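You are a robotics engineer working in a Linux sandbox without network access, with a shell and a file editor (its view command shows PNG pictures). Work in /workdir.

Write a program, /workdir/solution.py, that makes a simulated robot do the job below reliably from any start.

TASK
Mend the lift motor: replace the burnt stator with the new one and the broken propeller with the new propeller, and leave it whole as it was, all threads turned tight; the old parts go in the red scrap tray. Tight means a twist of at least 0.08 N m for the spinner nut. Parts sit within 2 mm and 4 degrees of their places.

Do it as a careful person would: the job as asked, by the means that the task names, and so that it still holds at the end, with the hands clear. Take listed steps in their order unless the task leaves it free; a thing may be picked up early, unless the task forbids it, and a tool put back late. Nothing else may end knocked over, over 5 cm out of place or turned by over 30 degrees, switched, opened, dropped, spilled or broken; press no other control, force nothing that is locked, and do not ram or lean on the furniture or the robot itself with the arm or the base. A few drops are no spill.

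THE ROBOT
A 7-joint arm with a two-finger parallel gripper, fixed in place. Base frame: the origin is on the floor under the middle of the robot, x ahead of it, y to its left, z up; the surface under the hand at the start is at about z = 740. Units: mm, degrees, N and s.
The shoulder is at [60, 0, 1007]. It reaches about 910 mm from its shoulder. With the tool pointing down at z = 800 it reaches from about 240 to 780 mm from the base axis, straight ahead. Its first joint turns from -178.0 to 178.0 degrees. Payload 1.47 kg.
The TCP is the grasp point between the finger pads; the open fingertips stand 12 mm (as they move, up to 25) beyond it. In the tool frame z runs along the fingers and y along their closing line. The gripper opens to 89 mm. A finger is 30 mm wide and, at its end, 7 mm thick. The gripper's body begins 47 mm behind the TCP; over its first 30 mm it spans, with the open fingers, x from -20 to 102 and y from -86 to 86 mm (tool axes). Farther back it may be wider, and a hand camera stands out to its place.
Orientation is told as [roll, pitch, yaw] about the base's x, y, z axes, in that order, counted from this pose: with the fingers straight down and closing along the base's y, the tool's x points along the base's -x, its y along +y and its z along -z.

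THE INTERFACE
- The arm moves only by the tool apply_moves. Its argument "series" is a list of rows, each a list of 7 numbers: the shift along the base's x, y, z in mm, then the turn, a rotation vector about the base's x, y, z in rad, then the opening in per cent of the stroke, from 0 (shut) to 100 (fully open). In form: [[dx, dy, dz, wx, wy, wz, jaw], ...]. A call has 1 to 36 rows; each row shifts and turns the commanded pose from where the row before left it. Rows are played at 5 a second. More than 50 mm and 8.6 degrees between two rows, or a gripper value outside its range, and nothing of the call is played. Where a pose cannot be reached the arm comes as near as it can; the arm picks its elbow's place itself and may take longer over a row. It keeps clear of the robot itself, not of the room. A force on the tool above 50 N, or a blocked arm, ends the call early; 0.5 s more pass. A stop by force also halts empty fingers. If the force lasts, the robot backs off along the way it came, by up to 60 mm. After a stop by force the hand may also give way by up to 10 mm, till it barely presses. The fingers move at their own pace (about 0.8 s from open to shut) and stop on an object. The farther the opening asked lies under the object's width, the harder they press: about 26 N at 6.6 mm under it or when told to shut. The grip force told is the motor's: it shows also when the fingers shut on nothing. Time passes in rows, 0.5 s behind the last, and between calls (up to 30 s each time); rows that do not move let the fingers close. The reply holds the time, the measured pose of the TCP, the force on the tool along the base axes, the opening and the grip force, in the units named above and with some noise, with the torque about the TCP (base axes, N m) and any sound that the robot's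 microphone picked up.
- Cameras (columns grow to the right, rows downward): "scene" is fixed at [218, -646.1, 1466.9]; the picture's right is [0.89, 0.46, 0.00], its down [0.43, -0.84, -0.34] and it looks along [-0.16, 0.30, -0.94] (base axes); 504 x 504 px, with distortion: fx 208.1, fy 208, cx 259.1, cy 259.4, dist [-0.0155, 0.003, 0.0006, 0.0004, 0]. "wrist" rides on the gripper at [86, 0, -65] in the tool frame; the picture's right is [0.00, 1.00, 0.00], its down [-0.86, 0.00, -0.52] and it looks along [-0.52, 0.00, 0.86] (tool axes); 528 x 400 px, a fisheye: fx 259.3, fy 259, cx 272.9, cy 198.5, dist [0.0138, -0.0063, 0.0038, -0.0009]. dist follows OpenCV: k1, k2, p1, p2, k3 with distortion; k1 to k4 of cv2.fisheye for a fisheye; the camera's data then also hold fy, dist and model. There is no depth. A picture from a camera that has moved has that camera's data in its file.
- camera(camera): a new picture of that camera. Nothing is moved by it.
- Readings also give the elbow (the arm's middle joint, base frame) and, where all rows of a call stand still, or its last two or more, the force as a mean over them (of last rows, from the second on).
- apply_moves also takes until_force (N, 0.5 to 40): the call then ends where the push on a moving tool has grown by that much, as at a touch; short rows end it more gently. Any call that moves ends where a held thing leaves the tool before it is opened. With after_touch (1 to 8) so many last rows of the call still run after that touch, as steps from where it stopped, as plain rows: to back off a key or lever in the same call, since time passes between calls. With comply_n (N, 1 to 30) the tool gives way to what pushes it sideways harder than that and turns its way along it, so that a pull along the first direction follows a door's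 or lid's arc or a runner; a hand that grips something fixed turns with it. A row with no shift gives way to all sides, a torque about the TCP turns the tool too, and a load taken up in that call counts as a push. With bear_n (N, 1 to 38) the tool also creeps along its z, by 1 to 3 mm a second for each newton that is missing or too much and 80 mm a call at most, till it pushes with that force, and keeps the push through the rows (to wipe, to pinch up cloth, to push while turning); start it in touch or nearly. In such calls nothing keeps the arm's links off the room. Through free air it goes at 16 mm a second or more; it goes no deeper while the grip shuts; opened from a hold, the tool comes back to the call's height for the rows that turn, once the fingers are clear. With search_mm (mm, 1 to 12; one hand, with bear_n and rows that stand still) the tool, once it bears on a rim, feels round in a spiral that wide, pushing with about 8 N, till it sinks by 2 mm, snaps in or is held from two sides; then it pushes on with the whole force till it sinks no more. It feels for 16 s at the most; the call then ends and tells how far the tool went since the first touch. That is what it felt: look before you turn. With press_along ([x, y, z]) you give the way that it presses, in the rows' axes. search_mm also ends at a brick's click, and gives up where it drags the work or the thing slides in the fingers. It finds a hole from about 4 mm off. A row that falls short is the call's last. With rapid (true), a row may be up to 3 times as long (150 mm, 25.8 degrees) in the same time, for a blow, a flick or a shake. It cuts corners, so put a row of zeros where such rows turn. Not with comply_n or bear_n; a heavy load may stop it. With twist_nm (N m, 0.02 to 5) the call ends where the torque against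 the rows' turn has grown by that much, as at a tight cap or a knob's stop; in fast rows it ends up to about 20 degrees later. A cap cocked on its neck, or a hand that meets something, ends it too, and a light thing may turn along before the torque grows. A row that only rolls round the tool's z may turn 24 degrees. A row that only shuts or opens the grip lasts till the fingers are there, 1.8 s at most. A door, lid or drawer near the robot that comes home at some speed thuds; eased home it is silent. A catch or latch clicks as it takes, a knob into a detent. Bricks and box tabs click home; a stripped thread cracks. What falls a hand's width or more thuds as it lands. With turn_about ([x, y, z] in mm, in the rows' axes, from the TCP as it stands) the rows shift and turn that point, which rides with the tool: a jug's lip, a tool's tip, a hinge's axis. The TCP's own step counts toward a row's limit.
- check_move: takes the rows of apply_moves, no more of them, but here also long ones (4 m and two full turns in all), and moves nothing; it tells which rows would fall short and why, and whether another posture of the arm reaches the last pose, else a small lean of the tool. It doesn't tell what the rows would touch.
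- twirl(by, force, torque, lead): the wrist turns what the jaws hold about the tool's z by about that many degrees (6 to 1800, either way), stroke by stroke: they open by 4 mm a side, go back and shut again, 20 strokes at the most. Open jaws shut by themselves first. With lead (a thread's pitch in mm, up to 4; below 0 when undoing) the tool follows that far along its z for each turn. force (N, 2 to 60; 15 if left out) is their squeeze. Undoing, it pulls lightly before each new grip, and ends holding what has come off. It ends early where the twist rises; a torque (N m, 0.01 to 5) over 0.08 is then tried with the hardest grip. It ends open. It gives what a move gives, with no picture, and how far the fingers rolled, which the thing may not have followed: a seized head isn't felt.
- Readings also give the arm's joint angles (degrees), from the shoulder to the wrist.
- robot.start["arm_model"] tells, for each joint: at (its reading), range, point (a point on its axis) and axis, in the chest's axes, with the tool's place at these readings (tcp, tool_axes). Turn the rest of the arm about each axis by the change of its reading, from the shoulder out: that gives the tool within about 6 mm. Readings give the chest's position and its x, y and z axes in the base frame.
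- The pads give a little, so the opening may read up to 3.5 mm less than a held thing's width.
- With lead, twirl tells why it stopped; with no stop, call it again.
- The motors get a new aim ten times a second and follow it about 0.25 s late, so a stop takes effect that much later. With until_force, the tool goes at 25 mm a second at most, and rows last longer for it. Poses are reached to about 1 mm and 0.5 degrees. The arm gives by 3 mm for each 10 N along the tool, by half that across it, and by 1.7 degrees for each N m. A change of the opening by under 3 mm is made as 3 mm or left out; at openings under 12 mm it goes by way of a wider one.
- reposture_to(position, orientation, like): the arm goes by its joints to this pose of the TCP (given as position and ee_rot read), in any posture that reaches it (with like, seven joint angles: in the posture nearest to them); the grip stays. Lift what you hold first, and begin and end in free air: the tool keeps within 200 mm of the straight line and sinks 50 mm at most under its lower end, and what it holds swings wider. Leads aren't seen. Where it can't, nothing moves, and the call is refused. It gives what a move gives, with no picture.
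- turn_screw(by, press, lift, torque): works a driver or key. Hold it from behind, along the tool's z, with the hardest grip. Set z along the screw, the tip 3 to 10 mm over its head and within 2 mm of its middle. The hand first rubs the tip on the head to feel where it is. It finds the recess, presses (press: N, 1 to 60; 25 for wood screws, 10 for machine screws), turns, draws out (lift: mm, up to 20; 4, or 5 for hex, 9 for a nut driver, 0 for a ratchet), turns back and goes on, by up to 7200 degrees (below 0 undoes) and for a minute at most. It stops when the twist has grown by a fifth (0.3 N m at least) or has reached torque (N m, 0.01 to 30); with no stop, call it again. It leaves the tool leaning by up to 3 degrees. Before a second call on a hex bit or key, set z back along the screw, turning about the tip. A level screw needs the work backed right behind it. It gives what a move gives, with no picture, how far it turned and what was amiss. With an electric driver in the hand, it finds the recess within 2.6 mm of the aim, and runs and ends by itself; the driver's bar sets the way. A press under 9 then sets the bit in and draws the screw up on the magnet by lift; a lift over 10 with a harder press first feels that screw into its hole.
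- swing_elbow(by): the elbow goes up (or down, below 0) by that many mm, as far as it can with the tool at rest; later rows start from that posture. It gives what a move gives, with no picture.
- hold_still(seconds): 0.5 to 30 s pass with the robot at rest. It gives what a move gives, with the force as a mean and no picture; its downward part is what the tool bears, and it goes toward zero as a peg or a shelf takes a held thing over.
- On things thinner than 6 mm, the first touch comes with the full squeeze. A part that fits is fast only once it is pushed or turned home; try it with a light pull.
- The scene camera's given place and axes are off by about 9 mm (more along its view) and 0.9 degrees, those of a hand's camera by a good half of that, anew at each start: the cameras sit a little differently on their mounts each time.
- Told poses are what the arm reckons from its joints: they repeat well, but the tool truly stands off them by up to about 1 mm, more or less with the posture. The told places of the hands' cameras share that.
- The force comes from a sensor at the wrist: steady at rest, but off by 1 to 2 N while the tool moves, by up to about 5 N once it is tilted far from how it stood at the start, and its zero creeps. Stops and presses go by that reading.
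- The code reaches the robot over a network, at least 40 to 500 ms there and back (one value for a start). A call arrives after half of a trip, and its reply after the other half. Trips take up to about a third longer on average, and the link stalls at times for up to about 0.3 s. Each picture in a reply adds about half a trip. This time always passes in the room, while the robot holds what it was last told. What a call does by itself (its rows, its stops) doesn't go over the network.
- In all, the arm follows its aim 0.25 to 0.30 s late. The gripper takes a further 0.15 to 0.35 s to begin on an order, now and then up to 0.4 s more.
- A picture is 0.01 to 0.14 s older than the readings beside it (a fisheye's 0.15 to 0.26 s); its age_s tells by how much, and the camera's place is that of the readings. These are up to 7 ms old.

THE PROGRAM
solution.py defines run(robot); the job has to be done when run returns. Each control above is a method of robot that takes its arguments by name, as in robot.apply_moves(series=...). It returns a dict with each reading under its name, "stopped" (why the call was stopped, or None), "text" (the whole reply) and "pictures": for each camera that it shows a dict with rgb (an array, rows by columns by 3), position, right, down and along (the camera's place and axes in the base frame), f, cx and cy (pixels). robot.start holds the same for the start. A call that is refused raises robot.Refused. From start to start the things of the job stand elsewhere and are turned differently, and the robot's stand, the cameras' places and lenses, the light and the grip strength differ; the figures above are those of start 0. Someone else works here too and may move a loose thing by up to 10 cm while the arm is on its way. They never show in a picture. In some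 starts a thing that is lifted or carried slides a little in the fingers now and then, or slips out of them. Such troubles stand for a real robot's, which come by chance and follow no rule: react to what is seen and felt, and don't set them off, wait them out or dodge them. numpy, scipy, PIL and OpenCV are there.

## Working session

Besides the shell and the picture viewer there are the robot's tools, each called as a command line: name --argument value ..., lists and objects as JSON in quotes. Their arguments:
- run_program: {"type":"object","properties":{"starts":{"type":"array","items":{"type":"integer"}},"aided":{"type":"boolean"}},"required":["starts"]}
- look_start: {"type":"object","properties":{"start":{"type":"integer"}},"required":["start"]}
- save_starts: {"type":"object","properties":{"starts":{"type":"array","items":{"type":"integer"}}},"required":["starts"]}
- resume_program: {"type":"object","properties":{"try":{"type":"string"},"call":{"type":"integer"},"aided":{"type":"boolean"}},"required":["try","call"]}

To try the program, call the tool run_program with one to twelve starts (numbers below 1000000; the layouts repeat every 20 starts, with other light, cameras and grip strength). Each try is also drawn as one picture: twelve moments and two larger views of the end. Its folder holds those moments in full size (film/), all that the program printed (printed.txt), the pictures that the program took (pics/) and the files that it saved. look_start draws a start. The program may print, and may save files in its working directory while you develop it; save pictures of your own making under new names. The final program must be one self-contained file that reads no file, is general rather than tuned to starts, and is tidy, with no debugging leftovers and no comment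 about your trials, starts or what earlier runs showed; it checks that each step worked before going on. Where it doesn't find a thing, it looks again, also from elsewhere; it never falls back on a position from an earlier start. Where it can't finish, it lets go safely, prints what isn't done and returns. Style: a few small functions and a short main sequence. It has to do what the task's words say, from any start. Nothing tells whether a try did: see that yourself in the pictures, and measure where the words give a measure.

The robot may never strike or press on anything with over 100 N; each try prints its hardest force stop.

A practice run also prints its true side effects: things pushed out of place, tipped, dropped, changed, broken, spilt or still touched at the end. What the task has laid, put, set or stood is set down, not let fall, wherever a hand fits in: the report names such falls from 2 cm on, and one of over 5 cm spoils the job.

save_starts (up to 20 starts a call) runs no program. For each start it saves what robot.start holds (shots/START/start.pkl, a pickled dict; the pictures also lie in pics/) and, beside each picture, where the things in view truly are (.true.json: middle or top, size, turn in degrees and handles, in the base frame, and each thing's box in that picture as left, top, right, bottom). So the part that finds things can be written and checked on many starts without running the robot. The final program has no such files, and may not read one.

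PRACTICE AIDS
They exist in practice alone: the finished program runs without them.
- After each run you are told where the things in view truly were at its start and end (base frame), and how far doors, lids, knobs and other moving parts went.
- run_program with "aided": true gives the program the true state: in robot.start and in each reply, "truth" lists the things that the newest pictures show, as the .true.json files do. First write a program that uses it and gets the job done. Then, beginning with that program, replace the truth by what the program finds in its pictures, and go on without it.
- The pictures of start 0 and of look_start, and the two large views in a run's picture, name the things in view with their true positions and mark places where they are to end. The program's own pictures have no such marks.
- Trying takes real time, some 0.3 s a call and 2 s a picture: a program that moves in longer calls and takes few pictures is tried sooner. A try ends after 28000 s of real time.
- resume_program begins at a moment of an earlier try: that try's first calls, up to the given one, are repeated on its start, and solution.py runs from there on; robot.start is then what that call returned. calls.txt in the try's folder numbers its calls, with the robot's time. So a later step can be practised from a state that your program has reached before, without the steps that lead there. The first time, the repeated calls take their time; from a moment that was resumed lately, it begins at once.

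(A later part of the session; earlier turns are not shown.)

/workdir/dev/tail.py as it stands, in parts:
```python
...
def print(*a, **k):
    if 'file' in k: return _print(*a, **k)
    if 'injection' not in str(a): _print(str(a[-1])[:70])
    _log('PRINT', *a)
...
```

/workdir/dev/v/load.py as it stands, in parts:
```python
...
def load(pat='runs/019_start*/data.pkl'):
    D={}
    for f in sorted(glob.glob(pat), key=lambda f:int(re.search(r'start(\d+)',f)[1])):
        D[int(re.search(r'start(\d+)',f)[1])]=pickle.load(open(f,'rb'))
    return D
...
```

```bash
cd /workdir; sed -n 420,760p dev/sol.py
```

```text
        here = self.pose - [*GIVE * self.now.get('mean force', self.now['contact_force']), 0, 0, 0]
        path = [here]
        for there in poses:
            way = there - path[-1]
            count = max(np.linalg.norm(way[:3]) / step, abs(way[3:]).sum() / 8, 1)
            path += list(np.linspace(path[-1], there, int(np.ceil(count)) + 1)[1:])
        tcp = [pose[:3] + attitude(pose).apply([0, 0, FINGER]) for pose in path]
        return [[*tcp[k + 1] - tcp[k], *(attitude(path[k + 1]) * attitude(path[k]).inv()).as_rotvec(), self.gap]
                for k in range(len(path) - 1)]

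    def still(self, count=1):
        return [[0, 0, 0, 0, 0, 0, self.gap]] * count

    def jaws(self, gap):
        self.gap = gap
        return self.still()

    def spin(self, angle, rise=0.0, step=23.9):
        count = int(abs(angle) / step) + 1
        return [[0, 0, rise / count, 0, 0, np.radians(angle) / count, self.gap]] * count

    def play(self, rows, **how):
        """Plays rows; tells whether they ended at the touch or twist asked for."""
        series = [[*map(float, row[:6]), min(100.0, float(row[6]) / 0.889)] for row in rows]
        for first in range(0, len(series), 36):
            self.now = self.robot.apply_moves(series=series[first:first + 36], **how)
            stopped = self.now['stopped']
            if stopped and (not how or 'left' in stopped):
                raise Setback(stopped)
            if stopped:
                return True
        return False

    def move(self, *poses, step=45.0, rest=0):
        self.play(self.rows(poses, step) + self.still(rest))

    def feel(self, pose, force=3.0, step=2.5):
        """Goes gently toward a pose; tells whether something stopped the hand on the way."""
        return self.play(self.rows([pose], step), until_force=force)

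    def ease(self):
        """Takes back a light push."""
        self.play(self.still(5), bear_n=1)

    def trim(self, pose):
        """Works off what the joints fell short of a pose, sideways."""
        for _ in range(3):
            if apart(pose, self.pose) > 0.45:
                self.play([[*0.6 * (pose - self.pose)[:2], 0, 0, 0, 0, self.gap]])

    def unwind(self, pose):
        """Goes to a pose by the joints, into a posture with the elbow up and room to roll both ways."""
        try:
            self.now = self.robot.reposture_to(
                position=list(map(float, pose[:3] + attitude(pose).apply([0, 0, FINGER]))),
                orientation=list(map(float, wrap(pose[3:]))),
                like=[float(bearing(pose)), 20, 0, 85, 0, 75, float(180 + bearing(pose) - pose[5])])
        except self.robot.Refused:
            self.move(pose)


# ---------------------------------------------------------------- the job

class Job:
    def __init__(self, robot):
        self.arm = Arm(robot)
        self.mount, self.gain = np.zeros(6), np.ones(3)
        *self.parts, self.base = make_parts()
        self.nut, self.collar, self.bell, self.broken, self.propeller, self.burnt, self.stator = self.parts
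        self.axis, self.yaw, self.tray, self.tray_yaw = None, 0.0, None, 0.0
        self.held, self.grip = None, None
        self.misses = []  # places where the part now wanted has proved not to be
        self.tried = []  # places where it could not be taken

    # ---- places

    def at(self, u, v, z):
        return np.array([*(self.axis + turn(self.yaw) @ [u, v, 0])[:2], z])

    def on_board(self, places):
        return (places - self.axis) @ turn(self.yaw)

    def in_tray(self, place, margin=0):
        return inside((place - self.tray) @ turn(self.tray_yaw), TRAY_SIZE, margin)

    def spindle_top(self):
        return self.bell.seat + self.bell.height if self.bell.fitted else POST

    def supports(self, part, place):
        """The heights on which a part may rest near a place."""
        spot, off_axis = self.on_board(place), apart(place, self.axis)
        top = max((other.seat + other.face for other in self.parts if other.fitted), default=self.stator.seat)
        on_top = part.seat + part.face > top
        chances = [
            (TABLE, not inside(spot, BOARD_SIZE, -25)),
            (BOARD, inside(spot, BOARD_SIZE, 12) and not inside(spot, BLOCK_SIZE, -20)),
            (TRAY_FLOOR, self.in_tray(place)),
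            (TRAY_RIM - 8, part.bladed and self.in_tray(place, 50)),
            (PEG, part is self.propeller and inside(spot, BOARD_SIZE)),
            (BLOCK, inside(spot, BLOCK_SIZE, 12) and off_axis > 20),
            (top, on_top and off_axis < 35),
            (part.seat + THREAD_LENGTH * (part is self.nut), on_top and off_axis < 15),
            (self.spindle_top() - 7, on_top and off_axis < 15),
        ]
        return sorted({height for height, possible in chances if possible})

    def obstacles(self, but=None):
        """Points on the top edges of all that the hand has to stay off."""
        edges = [border(box, self.axis, self.yaw, top) for box, top in FIXTURES.values()]
        edges.append(border(TRAY_SIZE, self.tray, self.tray_yaw, TRAY_RIM))
        return np.vstack(edges + [part.outline() for part in self.parts if part.foot is not None and part not in (but, self.held)])

    def around(self, part):
        """The obstacles beside a part, without what it sits on."""
        points = self.obstacles(part)
        return points[apart(points, part.spot()) > part.width / 2 - 4]

    def grasp_pose(self, part, yaw):
        """A part on its side is taken so that the hand can pitch it upright, if its top points to the camera."""
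        angle, axis = np.linalg.norm(part.tilt), tipped(part.tilt)[:, 2]
        if not part.lying:
            return hand_pose(part.foot + part.hold * axis, yaw)
        pose = hand_pose(part.foot + min(part.height / 2, 13) * axis, yaw)
        if abs(wrap(yaw - direction(part.tilt))) > 90:
            pose[4] = np.clip(95 - angle, PITCH_RANGE[0], 0)
        pose[:3] += attitude(pose).apply([0, 0, -9])
        return pose

    def best_grasp(self, part):
        """The handiest pose that leaves room round a part, or else the one that leaves most."""
        if part.bladed:
            yaws = sorted(part.heading + np.array([0, 180]), key=lambda yaw: abs(wrap(yaw - self.yaw - 260)))
        elif part.tilt.any():
            yaws = direction(part.tilt) + np.array([180, 192, 168, 0, 12, -12])
        else:
            yaws = self.yaw + 270 + np.array(sorted(range(-180, 180, 15), key=abs))
        poses = [self.grasp_pose(part, yaw) for yaw in yaws if abs(wrap(yaw - bearing(part.foot))) > 14]
        points = self.around(part)
        return poses[0] if part.fitted else max(poses, key=lambda pose: min(room(pose, points, part.width), 5))

    def holding_pose(self, foot, yaw):
        """The pose that puts the held part's foot at a place, as upright as the hand can set it."""
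        pose = hand_pose(raised(foot, self.held.sag(self.grip.lean)), yaw)
        if not pose[3:5].any():
            pose[4] = self.grip.pitch
        pose[:3] -= attitude(pose).apply(self.grip.foot)
        return pose

    def held_foot(self):
        return self.arm.pose[:3] + attitude(self.arm.pose).apply(self.grip.foot)

    def free_spot(self):
        """A place on the table in front of the board, and a yaw, with room for the held part and the hand."""
        points, width, length = self.obstacles(), self.held.width, self.held.length

        def space(choice):
            around = apart(points, choice[0]).min() - width / 2 - 22
            return min(room(self.holding_pose(*choice), points, width, length), around, 12)

        rows, columns = ((-265,), (0, 70, -70)) if self.grip.lean else ((-157, -230), (-130, -65, 10, 80, 150))
        return max(((self.at(u, v, TABLE), self.yaw + yaw) for u in rows for v in columns for yaw in (270, 90)), key=space)

    def lowest(self, pose, points):
        """The height from which the fingertips, and what they hold, pass well over everything."""
        part = self.held
        width, length = (part.width, part.length) if part else (self.arm.gap - 14, 0)
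        hang = part.hold + part.sag(self.grip.lean) / 2 if part else 0
        clear = (z for z in np.arange(TRAY_RIM + 8, 900, 4) if room(raised(pose, z - 18 - pose[2]), points, width, length) > 8)
        return next(clear, 900) + hang

    def travel(self, pose, rest=0):
        """Goes to a pose, or as near over it as is safe. A part is carried slowly and no higher than need be."""
        here, points = self.arm.pose, self.obstacles()
        stops = np.array([here, *(hand_pose(end[:3], end[5]) for end in (here, pose) if abs(end[4]) > 12), pose])
        path = np.vstack([np.linspace(a, b, int(max(apart(a, b) / 18, abs(b - a)[3:].sum() / 7.5)) + 2)
                          for a, b in zip(stops, stops[1:])])
        need = [self.lowest(step, points) for step in path]
        if self.held:
            wide = maximum_filter1d(need, 3)
            level = np.minimum(np.maximum.accumulate(wide), np.maximum.accumulate(wide[::-1])[::-1])
        else:
            path, level = stops, max(POST + 10, *need)
        path[:, 2] = np.maximum(path[:, 2], level)
        self.arm.move(*path, raised(pose, max(need[-1] - pose[2], 0)), step=25 if self.held else 45, rest=rest)

    def untwist(self):
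        """Brings the elbow back up if it has drifted to a side."""
        if np.abs(self.arm.now['joint angles'][2:5:2]).max() > 35:
            middle = hand_pose(self.at(-70, 0, TABLE + 250), self.yaw + 180)
            self.travel(middle)
            self.arm.unwind(middle)

    # ---- looking

    def look(self):
        return View(self.arm.robot.camera(camera='wrist')['pictures']['wrist'], self.mount, self.gain)

    def look_from(self, place, yaw):
        self.travel(hand_pose(place, yaw), rest=1)
        return self.look()

    def find_board(self):
        """Finds the board, looking about if need be; gives a view of it from above."""
        patches = [(PALE_BLUE, (-95, 165, -150, 275)), (RED, (-87, 157, -266, -150))]
        view = View(self.arm.robot.start['pictures']['wrist'], self.mount, self.gain)
        for way in np.radians([-45, 0, -90, 45, 90]):
            share, self.axis, self.yaw = find_patches(view, np.array([*view.eye[:2], BOARD]), 900, 8, range(-180, 180, 4), patches)
            if share > 0.2:
                self.arm.unwind(hand_pose(self.at(-20, 30, TABLE + 280), self.yaw + 180))
                self.arm.play(self.arm.jaws(89) + self.arm.still())
                view = self.look()
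                share, self.axis, self.yaw = find_patches(view, self.axis, 450, 4, self.yaw + np.arange(-10, 10.5), patches)
                if share > 0.5:
                    return view
            place = SHOULDER + [400 * np.cos(way), 400 * np.sin(way), 50]
            self.arm.unwind(hand_pose(place, np.degrees(way) + 180))
            view = self.look()
        raise Setback('the blue board is nowhere in sight')

    def find_motor(self):
        """Finds the motor and the new parts, and calibrates the camera on the spinner nut."""
        arm, nut = self.arm, self.nut
        self.mount[:], self.gain[:] = 0, 1
        overview = self.find_board()
        rgb = overview.colours(self.at(35, 0, BOARD) + grid(125, 4))
        self.gain[:] = BOARD_RGB / np.median(rgb[shows(rgb, PALE_BLUE)], 0)
        self.gain /= self.gain.mean()
        overview = View(overview.told, self.mount, self.gain)
        spot = next(candidates(overview, nut, self.at(0, 0, nut.seat + nut.face), 40, lambda places: 1))
        arm.move(hand_pose(raised(spot, 50), self.yaw + 180), rest=1)
        views = [self.look()]
        match = pinpoint(views, nut, spot, [(nut.seat, UPRIGHT)], 25)
        if match.score < 0.35:
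            raise Setback('the spinner nut is not in sight')
        nut.note(match)
        for v in (55, -55):
            arm.move(hand_pose(raised(spot, 50) + turn(self.yaw) @ [0, v, 0], self.yaw + 180), rest=1)
            views.append(self.look())
        arm.move(hand_pose(raised(nut.foot, 50), self.yaw + 180), hand_pose(raised(nut.foot, 8), self.yaw + 180))
        for angle in (90, -90, -90):
            arm.play(arm.spin(angle) + arm.still(2))
            views.append(self.look())
        calibrate(views, nut, self.mount)
        self.axis = nut.foot
        self.tray, self.tray_yaw = self.at(35, -208, TRAY_RIM), self.yaw
        for part in (nut, self.collar, self.broken, self.bell, self.burnt, self.base):
            part.foot, part.tilt, part.fitted = self.at(0, 0, part.seat), UPRIGHT, True
        self.broken.heading = self.propeller.lined_up = heading_of(views[-3], self.broken, self.broken.foot)
        self.propeller.heading, self.stator.lined_up, self.bell.lined_up = self.yaw, self.yaw + 15, self.yaw
        for part in (self.stator, self.propeller):
            self.search(part, overview, self.at(-70, 0, BOARD), 340)

    def search(self, part, view, centre, half):
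        """Looks for a part in a wide square of one view, and notes its place if it is there."""
        others = [other.spot() for other in self.parts if other is not part and other.foot is not None and not other.fitted]

        def allowed(places):
            free = [apart(places, spot) > 18 for spot in others + self.misses]
            return np.all([inside(self.on_board(places), WORK_AREA), view.past_fingers(places), *free], 0)

        places = *candidates(view, part, np.array([*centre[:2], BOARD + part.face]), half, allowed), self.axis
        chances = [(place, rests(part, self.supports(part, place))) for place in places]
        matches = [pinpoint([view], part, *chance, 14, 1.0) for chance in chances if chance[1]]
        matches = [match for match in matches if allowed(match.spot) and match.score - match.doubt > 0.3]
        if matches:
            part.note(max(matches, key=lambda match: match.score - match.doubt))
        return bool(matches)

    def survey(self, part):
        """Looks for a part from high above, from one side after another."""
        for u, v, yaw in ((-70, 0, 180), (-70, 170, 90), (-70, -170, 270), (-230, 0, 270), (40, 0, 270), (0, 0, 90)):
            view = self.look_from(self.at(u, v, TABLE + 200), self.yaw + yaw)
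            if self.search(part, view, self.at(u, v, BOARD), 280):
                return True
        return False

    def locate(self, part):
        """Finds a loose part from above where it last was, or else anywhere, and measures how it lies."""
        lost = part.foot is None
        self.arm.gap = max(part.width + 14, 60)
        for _ in range(5):
            if lost and not self.survey(part):
                break
            self.untwist()
            view = self.look_from(np.array([*part.spot()[:2], TABLE + 150]), self.best_grasp(part)[5])
            seen = self.search(part, view, part.foot, 125)
            if seen or lost:
                spot = part.spot()
                if self.measure(part):
                    return
                self.misses.append(spot)
            lost = not seen
        self.misses, self.tried = [], []
        raise Setback(f'the {part.name} cannot be found')

    def measure(self, part):
        """Notes a part's exact pose from two close views; tells whether both show it."""
        spot, yaw = part.spot(), self.best_grasp(part)[5]
        aside = yaw + np.copysign(70, bearing(spot) + 180 - yaw)
        views = [self.look_from(spot, way) for way in (aside, yaw)]
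        propped = apart(self.obstacles(part), spot).min() < part.length / 2 + 10
        match = settle(views, part, spot, self.supports(part, spot) or [BLOCK], propped)
        last = pinpoint(views[1:], part, match.spot, [(match.support, match.tilt)], 2, 0.4)
        part.note(last)
        blades = [blade_match(view, part.foot).max() if part.bladed and not part.lying else 1 for view in views]
        part.heading = direction(part.tilt) + 90 if part.lying else heading_of(views[int(blades[1] >= blades[0])], part, part.foot)
        return min(match.score, last.score, max(blades)) > 0.35

    def check_place(self, part, foot, within, view=None):
        match = pinpoint([view or self.look()], part, foot, [(foot[2], UPRIGHT)], within + 8)
        if match.score < 0.28 or apart(match.spot, foot) > within:
            raise Setback(f'the {part.name} is not where it should be')

    def sight_motor(self):
        """Looks at the motor's top part, and follows it if the block has been shifted."""
        stack = [part for part in (self.base, *self.parts) if part.fitted]
        top = max(stack[1:] or stack, key=lambda part: part.seat + part.face)
        match = pinpoint([self.look_from(top.spot(), self.yaw + 270)], top, self.axis, [(top.foot[2], UPRIGHT)], 14)
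        if match.score > 0.45 and apart(match.spot, self.axis) > 1.3:
            self.axis = match.spot
            for part in stack:
                part.foot = self.at(0, 0, part.foot[2])

    def find_tray(self):
        """Notes where the scrap tray stands; gives the view of it."""
        for u, height in ((-20, 870), (-40, 960)):
            view = self.look_from(self.at(u, -205, height), self.yaw + 270)
            share, *place = find_patches(view, self.tray, 280, 2.5, self.tray_yaw + np.arange(-40, 41, 2), [(RED, TRAY_SIZE)])
            if share > 0.35:
                self.tray, self.tray_yaw = place
                return view
        raise Setback('the scrap tray is not in sight')

    # ---- taking and putting

    def holds(self, part):
        return abs(self.arm.now['finger_gap'] - part.width) < 4

    def check_grip(self, part):
        if not self.holds(part):
            raise Setback(f'the {part.name} is not in the fingers')
```

```bash
cd /workdir; sed -n 760,1100p dev/sol.py; cat dev/tail.py; cat dev/build.sh; cat dev/lg.sh
```

```text
            raise Setback(f'the {part.name} is not in the fingers')

    def note_grip(self, part, pose):
        hand = attitude(pose).inv()
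        x, _, z = hand.apply(tipped(part.tilt)[:, 2])
        upright = direction([z, -x])
        pitch = np.clip(upright, *PITCH_RANGE) if upright > -45 else 0
        self.grip = Grip(hand.apply(part.foot - pose[:3]) * [1, 0, 1], pitch, abs(upright - pitch), part.heading - pose[5])
        self.held, part.fitted = part, False

    def grasp(self, part):
        arm, pose = self.arm, self.best_grasp(part)
        arm.gap = part.width + 14
        self.travel(pose)
        part.fitted = False
        if arm.feel(pose, 4, 5):
            if arm.pose[2] > (pose[2] + 8 if part.lying else part.spot()[2] - 3):
                raise Setback(f'the fingers met something over the {part.name}')
            arm.move(raised(arm.pose, 0.7))
        arm.trim(pose)
        before = arm.pose
        arm.play(arm.jaws(0))
        self.check_grip(part)
        if arm.feel(raised(arm.pose, 8), 12 if part is self.bell else 6, 2):
            raise Setback(f'the {part.name} does not come up')
        self.note_grip(part, before)

    def stroke(self, part, heading, points):
        """The best way to push a part in some direction with the shut fingers: its merit, and its first and last pose."""
        own, way = part.outline(), turn(heading)[:, 0]
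        middle = np.array([*own.mean(0)[:2], own[:, 2].min() + (13 if part.lying else 3)])
        gain = np.mean([min(apart(points, middle + far * way).min(), 45) for far in (12, 24, 36)])
        aside, strokes = 50 * turn(part.heading)[:, 0] if part.bladed else 7 * turn(heading)[:, 1], []
        for aim in (middle, middle + aside, middle - aside):
            ahead, beside, _ = ((own - aim) @ turn(heading)).T
            start = aim + way * (ahead[abs(beside) < 16].min() - 19)
            for yaw in heading + np.array([90, -90, 0, 180]):
                poses = [hand_pose(start + far * way, yaw) for far in (0, 25, 50)]
                if abs(wrap(yaw - bearing(start))) > 20:
                    strokes.append((gain + 20 * min(*(room(pose, points, -14) for pose in poses), 2), poses[0], poses[-1]))
        return max(strokes, key=lambda stroke: stroke[0])

    def nudge(self, part, attempt):
        """Pushes a part that the fingers cannot get round toward open ground, another way at each attempt."""
        arm, points = self.arm, self.obstacles(part)
        strokes = [self.stroke(part, self.yaw + angle, points) for angle in range(0, 360, 30)]
        _, start, end = sorted(strokes, key=lambda stroke: -stroke[0])[attempt]
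        arm.gap = 0
        self.travel(start)
        if arm.feel(start):
            arm.move(raised(arm.pose, 1.5))
        end[2] = start[2] = arm.pose[2]
        arm.feel(end, 4, 4)
        back = arm.pose + 0.08 * (start - end)
        arm.move(back, raised(back, 50), step=20)

    def lift(self):
        """Draws the held part straight up, off whatever it sits on."""
        pose = self.arm.pose
        self.arm.move(raised(pose, max(self.lowest(pose, self.obstacles()) - pose[2], 4)), step=12)
        self.check_grip(self.held)

    def pick(self, part):
        """Makes one attempt on a part: grasps it, or by turns nudges it if it is hard to get at."""
        on_axis = apart(part.foot, self.axis) < 5
        attempt = sum(apart(spot, part.spot()) < 5 for spot in self.tried)
        cramped = part.bladed and part.lying or room(self.best_grasp(part), self.around(part), part.width) < -0.5
        self.tried.append(part.spot())
        if part is self.nut and on_axis and not part.lying and part.foot[2] >= part.seat:
            self.unscrew()
        elif on_axis and not part.lying or (attempt + cramped) % 2 == 0:
            self.grasp(part)
        else:
            self.nudge(part, attempt // 2)
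        if attempt > 4:
            self.misses.append(part.spot())

    def take(self, part):
        """Takes a part from the motor or from wherever it lies; one that leans is stood upright first."""
        for _ in range(6):
            if self.held:
                self.park()
            if not part.fitted:
                self.locate(part)
            self.pick(part)
            if self.held:
                self.misses, self.tried = [], []
                self.lift()
                if not part.tilt.any():
                    return
        raise Setback(f'the {part.name} cannot be taken upright')

    def release(self, foot, play):
        """Lets go of the held part, which rests at `foot`, and rises clear of it."""
        arm, part, pose = self.arm, self.held, self.arm.pose
        part.foot, part.tilt, part.heading = foot, UPRIGHT, pose[5] + self.grip.turn
        self.held = None
        arm.play(arm.jaws(part.width + play) + arm.rows([raised(pose, part.height + 16)], 20) + arm.still())

    def lay(self, foot, yaw, play=14):
        """Sets the held part down by touch."""
        arm, pose = self.arm, self.holding_pose(foot, yaw)
        self.travel(pose)
        self.check_grip(self.held)
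        if not arm.feel(raised(pose, -10), 3, 3.5) or arm.pose[2] > pose[2] + 25:
            raise Setback(f'the {self.held.name} found no rest')
        self.release(np.array([*self.held_foot()[:2], foot[2]]), play)

    def park(self):
        self.lay(*self.free_spot())

    def present(self, part, foot, yaw):
        """Brings the held part over its place and sees that it sits in the fingers as it was taken."""
        self.travel(self.holding_pose(foot, yaw), rest=1)
        self.check_grip(part)
        view = self.look()
        self.check_place(part, self.held_foot(), 2.5, view)
        self.grip = self.grip._replace(turn=heading_of(view, part, self.held_foot()) - self.arm.pose[5])

    def lined_up_yaw(self, part):
        """The hand's yaw at which the held part points as its place on the motor wants it."""
        yaw = self.yaw + 270
        return yaw + wrap(part.lined_up - self.grip.turn - yaw, part.repeat) if part.repeat else yaw

    def insert(self, part):
        """Lowers the held part onto the post or shaft, feeling for the hole if it catches."""
        arm, seat = self.arm, self.at(0, 0, part.seat)
        depth = self.spindle_top() - part.seat
        self.present(part, seat, self.lined_up_yaw(part))
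        pose = self.holding_pose(seat, self.lined_up_yaw(part))
        arm.move(raised(pose, depth + 4), step=10)
        arm.trim(pose)
        arm.feel(raised(pose, -3), 4)
        if arm.pose[2] - pose[2] > 5:
            arm.play(arm.still(5), bear_n=8, search_mm=4, press_along=[0, 0, -1])
            arm.ease()
        if arm.pose[2] - pose[2] > 5:
            raise Setback(f'the {part.name} does not go on')

    def snap_bell(self):
        """Presses on the top of the motor with the shut fingers till the bell snaps onto the post."""
        top = max(part.seat + part.height for part in self.parts if part.fitted)
        arm, pose = self.arm, hand_pose(self.at(0, 0, top), self.yaw + 270)
        self.travel(pose)
        arm.play(arm.jaws(0))
        if not arm.feel(raised(pose, -4)):
            raise Setback('the top of the motor is not where it should be')
        home = arm.pose[2] < pose[2] + 1
        for force in (23, 30, 37):
            arm.play(arm.still(8), bear_n=force, comply_n=1)
            if 'snap' in arm.now['text']:
                home = True
                break
        arm.play([[0, 0, 25, 0, 0, 0, 0]] * 2)
        if not home or 'heard: pop' in arm.now['text']:
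            raise Setback('the bell does not snap home')

    # ---- the nut

    def regrip_nut(self, yaw):
        """Lets go of the nut, rolls the hand back and takes hold again."""
        arm = self.arm
        arm.play(arm.jaws(30) + arm.spin(yaw - arm.pose[5]))
        pose = hand_pose(raised(self.nut.foot, self.nut.hold), yaw)
        arm.play(arm.rows([pose]) + arm.jaws(0))
        self.nut.fitted = self.holds(self.nut)
        self.check_grip(self.nut)

    def nut_is_free(self):
        """Pulls too lightly to draw the bell off its post."""
        load = max(self.arm.now['contact_force'][2], 0)
        return not self.arm.feel(raised(self.arm.pose, 3.5 + load), 1.6 + load, 0.5)

    def unscrew(self):
        arm, nut = self.arm, self.nut
        yaw, rise = bearing(self.axis) + 180 - STROKE / 2, THREAD_PITCH * STROKE / 360
        arm.gap, nut.foot = 34, self.at(0, 0, nut.foot[2])
        arm.move(hand_pose(raised(nut.foot, nut.hold), arm.pose[5]), step=10)
        for _ in range(12):
            self.regrip_nut(yaw)
            arm.play(arm.spin(STROKE, rise) + arm.still(2))
            nut.foot = self.at(0, 0, min(nut.foot[2] + rise, nut.seat + THREAD_LENGTH))
            pose = arm.pose
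            if nut.foot[2] == nut.seat + THREAD_LENGTH and self.nut_is_free():
                return self.note_grip(nut, pose)
        raise Setback('the spinner nut does not come off')

    def start_nut(self):
        """Sets the held nut on the shaft and turns it till the thread has taken it."""
        arm, nut = self.arm, self.nut
        entry, yaw = self.at(0, 0, nut.seat + THREAD_LENGTH), bearing(self.axis) + 180 + STROKE / 2
        self.present(nut, entry, yaw)
        pose = self.holding_pose(entry, yaw)
        arm.move(raised(pose, 5), step=10)
        arm.trim(pose)
        arm.feel(raised(pose, -5), 2, 1.5)
        arm.play(arm.still(2) + arm.spin(-STROKE) + arm.still(2), bear_n=3)
        arm.ease()
        if self.nut_is_free():
            raise Setback('the thread did not take the spinner nut')
        self.held, nut.fitted, nut.foot = None, True, raised(entry, -THREAD_PITCH * STROKE / 360)

    def tighten(self):
        """Runs the nut down in quick strokes; once it gets stiff, a slow one brings it to its torque."""
        arm, nut = self.arm, self.nut
        yaw, sink = bearing(self.axis) + 180 + STROKE / 2, THREAD_PITCH * STROKE / 360
        stiff = False
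        for _ in range(14):
            self.regrip_nut(yaw)
            if stiff and arm.play(arm.spin(-90, step=3), twist_nm=0.2):
                break
            stiff = not stiff and arm.play(arm.spin(-STROKE, -sink) + arm.still(2), twist_nm=0.1)
            nut.foot = self.at(0, 0, max(nut.seat, nut.foot[2] - sink * (yaw - arm.pose[5]) / STROKE))
        else:
            arm.play(arm.jaws(50))
            self.snap_bell()
            raise Setback('the spinner nut does not get tight')
        arm.play(arm.jaws(50) + arm.rows([raised(arm.pose, 35)], 20) + arm.still())
        self.check_place(nut, self.at(0, 0, nut.seat), 1.5)

    # ---- the steps

    def put_aside(self, part):
        self.take(part)
        self.park()

    def scrap(self, part):
        self.find_tray()
        self.take(part)
        place, yaw = ([-8, 15, 0], 180) if part.bladed else ([-55, -25, 0], 270)
        self.lay(raised(self.tray, TRAY_FLOOR - TRAY_RIM) + turn(self.tray_yaw) @ place, self.tray_yaw + yaw, 9)
        self.check_place(part, part.foot, 10, self.find_tray())
        if not self.in_tray(part.foot, -20):
            raise Setback(f'the {part.name} is not in the tray')

    def fit(self, part):
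        self.take(part)
        self.insert(part)
        self.release(self.at(0, 0, part.seat), 14)
        self.check_place(part, part.foot, 3)
        part.fitted = True

    def screw_on(self):
        if not self.nut.fitted:
            self.take(self.nut)
            self.start_nut()
        self.tighten()

    def recover(self):
        """After a setback: sets down what is still held, and leaves the open hand in free air."""
        arm, part = self.arm, self.held
        arm.play(arm.still(2))
        if part and self.holds(part):
            self.lift()
            self.park()
        else:
            if part:
                part.foot, part.tilt, self.held = np.array([*arm.pose[:2], BOARD]), UPRIGHT, None
            arm.play(arm.jaws(max(arm.gap, arm.now['finger_gap'] + 10)) + arm.rows([raised(arm.pose, 40)], 20))
        if self.base.fitted:
            self.sight_motor()

    def attempt(self, step, *args):
        try:
            step(*args)
            return True
        except (Setback, self.arm.robot.Refused) as setback:
            print('Setback:', setback)
            return False

    def persist(self, step, *args):
        """Tries a step till it works; tells whether it did."""
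        for _ in range(TRIES):
            if self.attempt(step, *args):
                return True
            any(self.attempt(self.recover) for _ in range(3))
        return False

    def withdraw(self):
        """Sets down on the spot what is still held, and lifts the hand clear."""
        arm = self.arm
        if self.held:
            arm.feel(raised(arm.pose, TABLE - arm.pose[2]))
            arm.play(arm.jaws(self.held.width + 14))
        arm.move(raised(arm.pose, 80))


def run(robot):
    job = Job(robot)
    steps = [
        ('find the motor', job.find_motor),
        ('take off the spinner nut', job.put_aside, job.nut),
        ('take off the collar', job.put_aside, job.collar),
        ('scrap the broken propeller', job.scrap, job.broken),
        ('take off the bell', job.put_aside, job.bell),
        ('scrap the burnt stator', job.scrap, job.burnt),
        ('fit the new stator', job.fit, job.stator),
        ('fit the bell', job.fit, job.bell),
        ('snap the bell home', job.snap_bell),
        ('fit the new propeller', job.fit, job.propeller),
        ('fit the collar', job.fit, job.collar),
        ('screw the spinner nut tight', job.screw_on),
    ]
    while steps and job.persist(*steps[0][1:]):
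        steps.pop(0)
    job.attempt(job.withdraw)
    print('Not done: ' + '; '.join(step[0] for step in steps) if steps else 'The motor is mended.')


# ---- development logging
import time as _time, traceback as _tb, pickle as _pickle
_run = run
_LOG = open('log.txt', 'w')
def _log(*a):
    print(*a, file=_LOG, flush=True)
np.set_printoptions(precision=1, suppress=True, linewidth=220)
_S = {'job': None, 'part': None, 'truth': {}, 'ctx': []}
_TN = {'spinner nut': 'spinner nut', 'collar': 'propeller collar', 'bell': 'motor bell'}
def _true(part):
    t = _S['truth'].get(_TN.get(part.name, part.name)) if part else None
    return f"TRUE {t['centre']} foot {t['foot_top_z'][0]} yaw {t['yaw']} tilt {t['tilt']}" if t else ''
_P = 0.0
def _inject(spy, kw):
    j = _S['job']
    if not _P or not j or not j.held or 'travel' not in _S['ctx'] or 'recover' in _S['ctx'] or len(kw['series']) < 6: return False
    if 'rng' not in _S: _S['rng'], _S['done'] = np.random.default_rng(int(spy.start['pictures']['wrist']['rgb'].sum()) + _SEED), []
    key = (_S['ctx'][0], j.held.name)
    if _S['done'].count(key) >= _TIMES: return False
    _S['done'].append(key)
    if _S['rng'].random() > _P * (1 if not _ONLY else j.held.name in _ONLY): return False
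    rows = kw['series']; k = int(_S['rng'].integers(0, len(rows) - 2)); wide = (j.held.width + 9) / 0.889
    kw['series'] = rows[:k] + [r[:6] + [wide] for r in rows[k:k + 4]] + [[0, 0, 0, 0, 0, 0, wide]] + [[0, 0, 0, 0, 0, 0, 0]]
    kw['series'] = kw['series'][:36]
    _log('INJECT', j.held.name, k, 'of', len(rows))
    return True
_SEED, _ONLY, _TIMES, _STOP = 0, (), 1, 99
_persist = Job.persist
def _limited(self, *a):
    _S['steps'] = _S.get('steps', 0) + 1
    return _S['steps'] > _STOP or _persist(self, *a)
Job.persist = _limited
class _Spy:
    def __init__(self, robot):
        self._r, self.start, self.Refused, self.n = robot, robot.start, robot.Refused, 0
    def __getattr__(self, name):
        f = getattr(self._r, name)
        def call(**kw):
            drop = name == 'apply_moves' and _inject(self, kw)
            try:
                r = f(**kw)
            except Exception as e:
                _log('   REFUSED', name, str(e)[:300]); raise
            self.n += 1
            if drop: r = dict(r, stopped='stopped by injection: the held thing left the tool')
            how = {k: v for k, v in kw.items() if k in ('until_force', 'bear_n', 'search_mm', 'twist_nm')}
            heard = [l for l in r['text'].splitlines() if 'heard' in l or 'short' in l]
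            if name == 'camera':
                _S['truth'] = {t['name']: t for t in r.get('truth') or []}
                j = _S['job']
                _log(f'  {self.n} camera', _true(_S['part']))
                ok, png = cv2.imencode('.png', r['pictures']['wrist']['rgb'][:, :, ::-1])
                open(f'v{self.n:03d}.png', 'wb').write(png.tobytes())
                with open('views.pkl', 'ab') as o:
                    _pickle.dump(dict(n=self.n, pic=dict(r['pictures']['wrist'], rgb=None), truth=_S['truth'], mount=j.mount.copy(), gain=j.gain.copy(), ctx=list(_S['ctx']), part=_S['part'] and _S['part'].name, axis=j.axis, yaw=j.yaw), o)
            else:
                F = r.get('mean force', r['contact_force'])
                _log(f'  {self.n} t{r["time_s"]:.0f}', name[:3], len(kw.get('series', [])), *[f'{k[:5]}={v}' for k, v in how.items()], np.array(r['position']), np.array(r['ee_rot']), 'F', np.array(F), 'Tz', r['ft_torque'][2], 'gap', r['finger_gap'], 'j', *[round(r['joint angles'][k]) for k in (2, 4, 6)], (r['stopped'] or '').split(';')[0][11:60], *[h[:160] for h in heard])
            return r
        return call
def _trace(owner, name, show=lambda *a: '', head=True):
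    f = owner[name] if isinstance(owner, dict) else getattr(owner, name)
    def g(*a, **k):
        parts = [x for x in a if isinstance(x, Part)]
        if isinstance(a[0], Job): _S['job'] = a[0]
        if parts: _S['part'] = parts[0]
        if head: _log('>', name, *[p.name for p in parts])
        _S['ctx'].append(name)
        try: r = f(*a, **k)
        finally: _S['ctx'].pop()
        s = show(r, *a)
        if s != '': _log('  =', name, *[p.name for p in parts], s)
        return r
    if isinstance(owner, dict): owner[name] = g
    else: setattr(owner, name, g)
_m = lambda m: f'{m.score:.2f} {m.spot} on {m.support:.0f} tilt {m.tilt}'
for _n in ('put_aside', 'scrap', 'fit', 'screw_on', 'nudge', 'snap_bell', 'recover', 'survey', 'grasp', 'lay', 'insert', 'start_nut', 'tighten', 'unscrew'):
    _trace(Job, _n)
_trace(Job, 'find_motor', lambda r, j: f'{j.axis} {j.yaw} mount {j.mount[:3]} {np.degrees(j.mount[3:])} gain {j.gain * 100} blade {j.propeller.lined_up}')
_trace(Job, 'locate', lambda r, j, p: f'{p.foot} mid {p.foot + tipped(p.tilt)[:, 2] * p.height / 2} tilt {p.tilt} head {p.heading:.1f} {_true(p)}')
_trace(Job, 'search', lambda r, j, p, *a: f'{r} {p.foot} {p.tilt}', False)
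_trace(Job, 'present', lambda r, j, p, *a: f'foot {j.held_foot()} head {j.grip.turn + j.arm.pose[5]:.1f} want {p.lined_up:.1f} {_true(p)}', False)
_trace(Job, 'check_place', head=False)
_trace(Job, 'untwist', head=False)
_trace(Job, 'sight_motor', lambda r, j: f'{j.axis}', False)
_trace(Job, 'travel', head=False)
_trace(Job, 'measure', lambda r, j, p: '' if r else 'FAILED', False)
_trace(globals(), 'settle', lambda r, *a: _m(r), False)
_trace(globals(), 'pinpoint', lambda r, v, p, g, *a: f'{_m(r)} off {apart(r.spot, g):.1f}' if _S['ctx'][-1] in ('measure', 'check_place', 'sight_motor') or _S['ctx'][-1] == 'search' and r.score > 0.3 else '', False)
_trace(globals(), 'find_patches', lambda r, *a: f'{r[0]:.2f} {r[1]} {r[2]}', False)
_print = print
def print(*a, **k):
    if 'file' in k: return _print(*a, **k)
    if 'injection' not in str(a): _print(str(a[-1])[:70])
    _log('PRINT', *a)
def run(robot):
    try:
        _run(_Spy(robot))
    except Exception:
        _log(_tb.format_exc()); raise
#!/bin/bash
# usage: build.sh [extra python line, e.g. "_P=0.5"]
cd /workdir; cat dev/sol.py dev/tail.py > solution.py; echo "$1" >> solution.py; python3 -m py_compile solution.py && rm -rf __pycache__
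#!/bin/bash
# lg.sh folder pattern nth before after : compact log around the nth match
f=runs/$1/log.txt; n=$(grep -n -- "$2" $f | sed -n "${3}p" | cut -d: -f1)
sed -n "$((n-$4)),$((n+$5))p" $f | grep -v "= pinpoint\|app 1 \[" | sed -E 's/ Tz [-0-9.]+//; s/ j [-0-9]+ [-0-9]+ [-0-9]+//; s/the force on the tool changed by as much.*/touch/; s/ +/ /g; s/ t[0-9]+ app/ /; s/; the commanded.*//' | cut -c1-170
```

```bash
cd /workdir; ls runs | grep 027; for s in 12 1 2; do echo "== $s"; grep -n "INJECT\|PRINT\|= locate\|> nudge\|> grasp" runs/027_start$s/log.txt | awk '/broken/{f=1} f' | cut -c1-210 | head -34; done
```

```text
027_start1
027_start10
027_start12
027_start19
027_start2
027_start4
027_start5
027_start8
== 12
393:> grasp broken propeller
403:INJECT broken propeller 3 of 16
405:PRINT Setback: stopped by injection: the held thing left the tool
494:PRINT Setback: the broken propeller cannot be found
550:  = locate broken propeller [ 383.9 -535.3  759.8] mid [ 383.1 -529.9  760.8] tilt [-12.4  79.4] head 188.9 TRUE [434.0, -525.0, 774.0] foot 769.0 yaw -168.0 tilt 0
551:> nudge broken propeller
648:PRINT Setback: the broken propeller cannot be found
692:  = locate broken propeller [ 366.6 -551.   776. ] mid [ 365.3 -545.7  776.2] tilt [-20.3  85.3] head 193.4 TRUE [433.0, -524.0, 774.0] foot 769.0 yaw -164.0 tilt 0
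693:> nudge broken propeller
731:  = locate broken propeller [ 383.3 -528.4  759.9] mid [ 383.7 -523.   760.7] tilt [ 5.5 81.5] head 176.2 TRUE [433.0, -528.0, 774.0] foot 769.0 yaw -180.0 tilt 0
732:> nudge broken propeller
751:  = locate broken propeller [ 365.  -532.8  766. ] mid [ 365.2 -527.4  765.2] tilt [ 2.5 98.5] head 178.6 TRUE [433.0, -528.0, 774.0] foot 769.0 yaw -177.0 tilt 0
752:> nudge broken propeller
832:PRINT Setback: the broken propeller cannot be found
874:  = locate broken propeller [ 363.4 -528.6  778. ] mid [ 358.3 -528.6  775.8] tilt [-114.    0.] head 270.0 TRUE [434.0, -527.0, 774.0] foot 769.0 yaw -179.0 tilt 0
875:> nudge broken propeller
893:  = locate broken propeller [ 362.  -517.6  772. ] mid [ 356.7 -516.   772.1] tilt [-85.3  26.3] head 252.8 TRUE [432.0, -531.0, 774.0] foot 769.0 yaw 167.0 tilt 0
894:> nudge broken propeller
913:  = locate broken propeller [ 364.6 -533.8  762.5] mid [ 364.1 -528.6  764.2] tilt [-6.4 71.6] head 185.1 TRUE [434.0, -526.0, 774.0] foot 769.0 yaw -173.0 tilt 0
914:> nudge broken propeller
931:  = locate broken propeller [ 344.8 -526.   759.7] mid [ 349.9 -527.4  760.9] tilt [ 74.7 -20. ] head 75.0 TRUE [423.0, -543.0, 759.0] foot 746.0 yaw 168.0 tilt 35
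932:> grasp broken propeller
939:PRINT Setback: the broken propeller is not in the fingers
965:  = locate broken propeller [ 357.8 -521.   764.5] mid [ 360.2 -516.1  763.7] tilt [42.9 88.6] head 154.2 TRUE [424.0, -546.0, 754.0] foot 749.0 yaw 152.0 tilt 0
966:> nudge broken propeller
985:  = locate broken propeller [ 360.8 -516.4  756.9] mid [ 357.3 -520.7  757.7] tilt [-51.6 -63.6] head -39.1 TRUE [424.0, -546.0, 754.0] foot 749.0 yaw 152.0 tilt 0
986:> nudge broken propeller
1006:  = locate broken propeller [ 489.4 -585.8  757. ] mid [ 490.3 -580.3  757.1] tilt [14.1 87.9] head 170.9 TRUE [424.0, -546.0, 754.0] foot 749.0 yaw 152.0 tilt 0
1007:> nudge broken propeller
1045:  = locate broken propeller [ 355.  -520.3  763.8] mid [ 357.8 -515.6  763.4] tilt [48.6 81. ] head 149.1 TRUE [424.0, -546.0, 754.0] foot 749.0 yaw 152.0 tilt 0
1046:> grasp broken propeller
1053:PRINT Setback: the broken propeller is not in the fingers
1080:  = locate broken propeller [ 357.4 -514.1  766. ] mid [ 361.3 -510.2  766. ] tilt [63.6 63.6] head 135.0 TRUE [420.0, -554.0, 754.0] foot 749.0 yaw 140.0 tilt 0
1081:> nudge broken propeller
== 1
759:> grasp broken propeller
768:INJECT broken propeller 3 of 16
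770:PRINT Setback: stopped by injection: the held thing left the tool
867:PRINT Setback: the broken propeller cannot be found
914:  = locate broken propeller [ 435.2 -402.1  777.5] mid [ 439.  -398.5  779.1] tilt [53.8 49.5] head 132.6 TRUE [465.0, -397.0, 776.0] foot 750.0 yaw 167.0 tilt 22
915:> nudge broken propeller
954:  = locate broken propeller [ 439.9 -394.6  759.8] mid [ 436.1 -398.4  760.9] tilt [-55.2 -55.2] head -45.0 TRUE [465.0, -397.0, 776.0] foot 750.0 yaw 167.0 tilt 22
955:> nudge broken propeller
977:  = locate broken propeller [ 416.9 -419.9  749. ] mid [ 416.9 -419.9  754.5] tilt [0. 0.] head 309.0 TRUE [427.0, -431.0, 754.0] foot 749.0 yaw 129.0 tilt 180
978:> nudge broken propeller
998:  = locate broken propeller [ 417.3 -419.8  749. ] mid [ 417.3 -419.8  754.5] tilt [0. 0.] head 308.5 TRUE [427.0, -431.0, 754.0] foot 749.0 yaw 128.0 tilt 180
999:> grasp broken propeller
1002:PRINT Setback: the fingers met something over the broken propeller
1029:  = locate broken propeller [ 417.3 -420.2  749. ] mid [ 417.3 -420.2  754.5] tilt [0. 0.] head 308.5 TRUE [427.0, -431.0, 754.0] foot 749.0 yaw 128.0 tilt 180
1030:> nudge broken propeller
1052:  = locate broken propeller [ 421.4 -424.2  749. ] mid [ 421.4 -424.2  754.5] tilt [0. 0.] head 308.5 TRUE [431.0, -435.0, 754.0] foot 749.0 yaw 128.0 tilt 180
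1053:> nudge broken propeller
1076:  = locate broken propeller [ 425.2 -428.5  749. ] mid [ 425.2 -428.5  754.5] tilt [0. 0.] head 308.0 TRUE [435.0, -440.0, 754.0] foot 749.0 yaw 128.0 tilt 180
1077:> nudge broken propeller
1099:  = locate broken propeller [ 428.9 -432.7  749. ] mid [ 428.9 -432.7  754.5] tilt [0. 0.] head 308.0 TRUE [438.0, -444.0, 754.0] foot 749.0 yaw 128.0 tilt 180
1100:> nudge broken propeller
1122:  = locate broken propeller [ 432.6 -436.6  749. ] mid [ 432.6 -436.6  754.5] tilt [0. 0.] head 307.5 TRUE [442.0, -448.0, 754.0] foot 749.0 yaw 127.0 tilt 180
1123:> nudge broken propeller
1144:  = locate broken propeller [ 435.8 -440.5  749. ] mid [ 435.8 -440.5  754.5] tilt [0. 0.] head 307.5 TRUE [445.0, -452.0, 754.0] foot 749.0 yaw 127.0 tilt 180
1145:> grasp broken propeller
1148:PRINT Setback: the fingers met something over the broken propeller
1174:  = locate broken propeller [ 435.9 -440.5  749. ] mid [ 435.9 -440.5  754.5] tilt [0. 0.] head 307.5 TRUE [445.0, -452.0, 754.0] foot 749.0 yaw 127.0 tilt 180
1175:> grasp broken propeller
1178:PRINT Setback: the fingers met something over the broken propeller
1204:  = locate broken propeller [ 436.  -440.6  749. ] mid [ 436.  -440.6  754.5] tilt [0. 0.] head 307.5 TRUE [445.0, -452.0, 754.0] foot 749.0 yaw 127.0 tilt 180
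1205:> nudge broken propeller
1224:  = locate broken propeller [ 435.8 -439.5  749. ] mid [ 435.8 -439.5  754.5] tilt [0. 0.] head 307.0 TRUE [445.0, -451.0, 754.0] foot 749.0 yaw 127.0 tilt 180
1225:> nudge broken propeller
1264:  = locate broken propeller [ 461.4 -452.1  777.5] mid [ 456.1 -451.5  779.1] tilt [-72.5   8.5] head 263.3 TRUE [455.0, -444.0, 755.0] foot 748.0 yaw 131.0 tilt 179
== 2
306:> grasp broken propeller
314:INJECT broken propeller 9 of 18
316:PRINT Setback: stopped by injection: the held thing left the tool
377:  = locate broken propeller [ 668.3 -576.4  753. ] mid [ 672.5 -579.1  755.3] tilt [ 56.1 -34.4] head 58.5 TRUE [385.0, -622.0, 758.0] foot 739.0 yaw 176.0 tilt 37
378:> nudge broken propeller
436:  = locate broken propeller [ 401.5 -446.3  756.8] mid [ 397.6 -442.6  757.8] tilt [-58.2  55.2] head 226.5 
437:> nudge broken propeller
473:  = locate broken propeller [ 320.8 -619.7  767.6] mid [ 317.6 -623.5  765.3] tilt [-74.2 -88. ] head -40.2 
474:> nudge broken propeller
555:  = locate broken propeller [ 316.  -620.4  772.4] mid [ 312.6 -624.4  771. ] tilt [-67.9 -79.4] head -40.5 
556:> nudge broken propeller
609:  = locate broken propeller [ 688.5 -562.   752.5] mid [ 692.4 -565.9  752.5] tilt [ 63.6 -63.6] head 45.0 TRUE [385.0, -622.0, 758.0] foot 739.0 yaw 176.0 tilt 37
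610:> nudge broken propeller
663:  = locate broken propeller [ 431.  -635.2  766. ] mid [ 431.3 -629.7  766. ] tilt [ 6. 90.] head 176.2 
664:> nudge broken propeller
669:PRINT Setback: the broken propeller cannot be taken upright
696:  = locate broken propeller [ 454.2 -639.8  753.8] mid [ 456.8 -635.   754.8] tilt [38.7 70.4] head 151.2 TRUE [385.0, -621.0, 754.0] foot 749.0 yaw 171.0 tilt 0
697:> nudge broken propeller
718:  = locate broken propeller [ 333.9 -622.9  765.9] mid [ 334.3 -617.5  766.7] tilt [ 5.5 81.5] head 176.2 
719:> nudge broken propeller
739:  = locate broken propeller [ 316.1 -610.8  754. ] mid [ 311.  -608.8  754.3] tilt [-81.   32.3] head 248.3 
740:> nudge broken propeller
758:  = locate broken propeller [ 305.5 -605.9  757. ] mid [ 310.3 -608.   755.2] tilt [100.6 -42.9] head 66.9 
759:> nudge broken propeller
778:  = locate broken propeller [ 314.4 -609.8  754.3] mid [ 309.  -608.8  754.2] tilt [-90.  18.] head 258.7 
779:> grasp broken propeller
782:PRINT Setback: the fingers met something over the broken propeller
927:PRINT Setback: the broken propeller cannot be found
963:  = locate broken propeller [ 370.3 -617.8  749. ] mid [ 370.3 -617.8  754.5] tilt [0. 0.] head 353.0 
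964:> grasp broken propeller
974:INJECT broken propeller 1 of 10
976:PRINT Setback: stopped by injection: the held thing left the tool
1003:  = locate broken propeller [ 360.7 -630.1  749. ] mid [ 360.7 -630.1  754.5] tilt [0. 0.] head 335.5 
1004:> grasp broken propeller
```

```bash
cd /workdir; cat dev/v/data.py; cat dev/v/crop.py; cat dev/v/t_nudge.py; python3 -c "
import pickle
s=pickle.load(open('shots/0/start.pkl','rb'))
print(s['arm_model'])
" | cut -c1-1500
```

```text
import sys, glob, pickle, os
sys.path.insert(0, '/workdir/dev')
import numpy as np, cv2
import sol
TN = {'spinner nut': 'spinner nut', 'collar': 'propeller collar', 'bell': 'motor bell'}
def views(folder):
    out = []
    with open(folder + '/views.pkl', 'rb') as f:
        while True:
            try: out.append(pickle.load(f))
            except EOFError: break
    for v in out: v['folder'] = folder
    return out
def view(v):
    pic = dict(v['pic'], rgb=cv2.imread(f"{v['folder']}/v{v['n']:03d}.png")[:, :, ::-1].copy())
    return sol.View(pic, v['mount'], v['gain'])
def truth(v, part):
    return v['truth'].get(TN.get(part.name, part.name))
def job(v):
    class R: start = {'finger_gap': 89}
    j = sol.Job(R()); j.axis, j.yaw = v['axis'], v['yaw']
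    j.tray, j.tray_yaw = j.at(35, -208, sol.TRAY_RIM), j.yaw
    return j
if __name__ == '__main__':
    for f in sorted(glob.glob('runs/021_start*')):
        vs = views(f); print(f, len(vs), os.path.getsize(f + '/views.pkl'))
    print(vs[5]['truth'].keys(), vs[5]['truth']['new stator'], vs[5]['ctx'])
import sys; sys.path.insert(0, '/workdir/dev/v')
from data import *
# crop.py half size cols  folder:n:name ...
half, size, cols = map(int, sys.argv[1:4]); L = []
for a in sys.argv[4:]:
    f, n, name = a.split(':'); vs = views('runs/' + f)
    v = min((v for v in vs if v['n'] >= int(n)), key=lambda v: v['n']); V = view(v)
    t = [t for k, t in v['truth'].items() if name in k]
    c = V.pixels(np.array(t[0]['centre'])) if t else np.array([272, 150.0])
    im = cv2.getRectSubPix(np.clip(V.rgb[..., ::-1] * 1.15, 0, 255).astype(np.uint8), (2 * half, 2 * half), tuple(map(float, c)))
    im = cv2.resize(im, (size, size), interpolation=cv2.INTER_CUBIC)
    cv2.putText(im, f"{f[4:]} {v['n']} tilt {t[0]['tilt'] if t else '?'}", (2, 14), 0, 0.5, (0, 255, 255), 1); L.append(im)
while len(L) % cols: L.append(L[0] * 0)
cv2.imwrite('/tmp/a.png', np.vstack([np.hstack(L[i:i + cols]) for i in range(0, len(L), cols)]))
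import sys, time; sys.path.insert(0, '/workdir/dev/v')
from data import *
from sol import *
np.set_printoptions(precision=0, suppress=True, linewidth=200)
for f, n, k, foot, tilt, head in [('026_start19', 199, 1, [383.4, -507.3, 749], [0, 0], 0), ('026_start19', 70, 0, [384.1, -494, 759.2], [-65.8, -61.5], 0), ('026_start2', 53, 0, [363.3, -535.6, 749], [0, 0], 0),
        ('026_start10', 156, 3, [337.5, -659, 760], [0, 90], 180), ('026_start4', 316, 3, [483.5, -62.7, 743.6], [-16.2, 9.7], 57.5), ('026_start12', 150, 3, [403.2, -551.2, 749], [0, 0], 2), ('025_start19', 118, 3, [408.5, -608.1, 749], [0, 0], 329.5), ('025_start12', 88, 3, [423.8, -527, 770.2], [-8.5, -2.5], 11)]:
    v = min((v for v in views('runs/' + f) if v['n'] >= n), key=lambda v: v['n']); j = job(v)
    for p in [j.burnt, j.bell, j.broken, j.collar][:4 - (k > 0) - (k > 1)]: p.foot, p.tilt, p.fitted, p.heading = j.at(0, 0, p.seat), UPRIGHT, True, j.yaw + 98
    p = j.parts[k]; p.foot, p.tilt, p.heading = np.array(foot, float), np.array(tilt, float), head
    t0 = time.time(); pts = j.obstacles(p)
    S = sorted([j.stroke(p, j.yaw + a, pts) for a in range(0, 360, 30)], key=lambda s: -s[0])
    print(p.name, j.on_board(p.spot())[:2], 'head', round(head - j.yaw), f'room {room(j.best_grasp(p), j.around(p), p.width):.1f} {time.time() - t0:.1f}s', *[f'| {s[0]:.0f} {j.on_board(s[1][:3])[:2]}>{j.on_board(s[2][:3])[:2]}' for s in S[:3]])
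{'at': [-99.08, 9.77, -0.68, 89.84, 0.06, 80.43, 80.21], 'range': [[-175.0, 175.0], [-116.0, 118.0], [-175.0, 175.0], [-3.0, 181.0], [-175.0, 175.0], [-95.0, 178.0], [-175.0, 175.0]], 'point': [[60.0, 0.0, 0.0], [60.0, 0.0, 0.0], [52.2, -49.1, 288.8], [43.4, -100.1, 279.8], [-16.0, -445.6, 299.1], [-16.0, -445.6, 299.1], [-29.0, -520.5, 202.0]], 'axis': [[0.0, 0.0, 1.0], [0.9875, -0.1578, 0.0], [-0.0268, -0.1675, 0.9855], [0.9855, -0.1694, -0.002], [-0.1674, -0.9717, -0.1669], [0.9855, -0.1696, -0.001], [-0.0009, 0.0009, -1.0]], 'slides': [False, False, False, False, False, False, False], 'tcp': [-29.1, -520.3, 52.2], 'tool_axes': [[-1.0, -0.0005, 0.0008], [-0.0005, 1.0, 0.0009], [-0.0009, 0.0009, -1.0]]}
```

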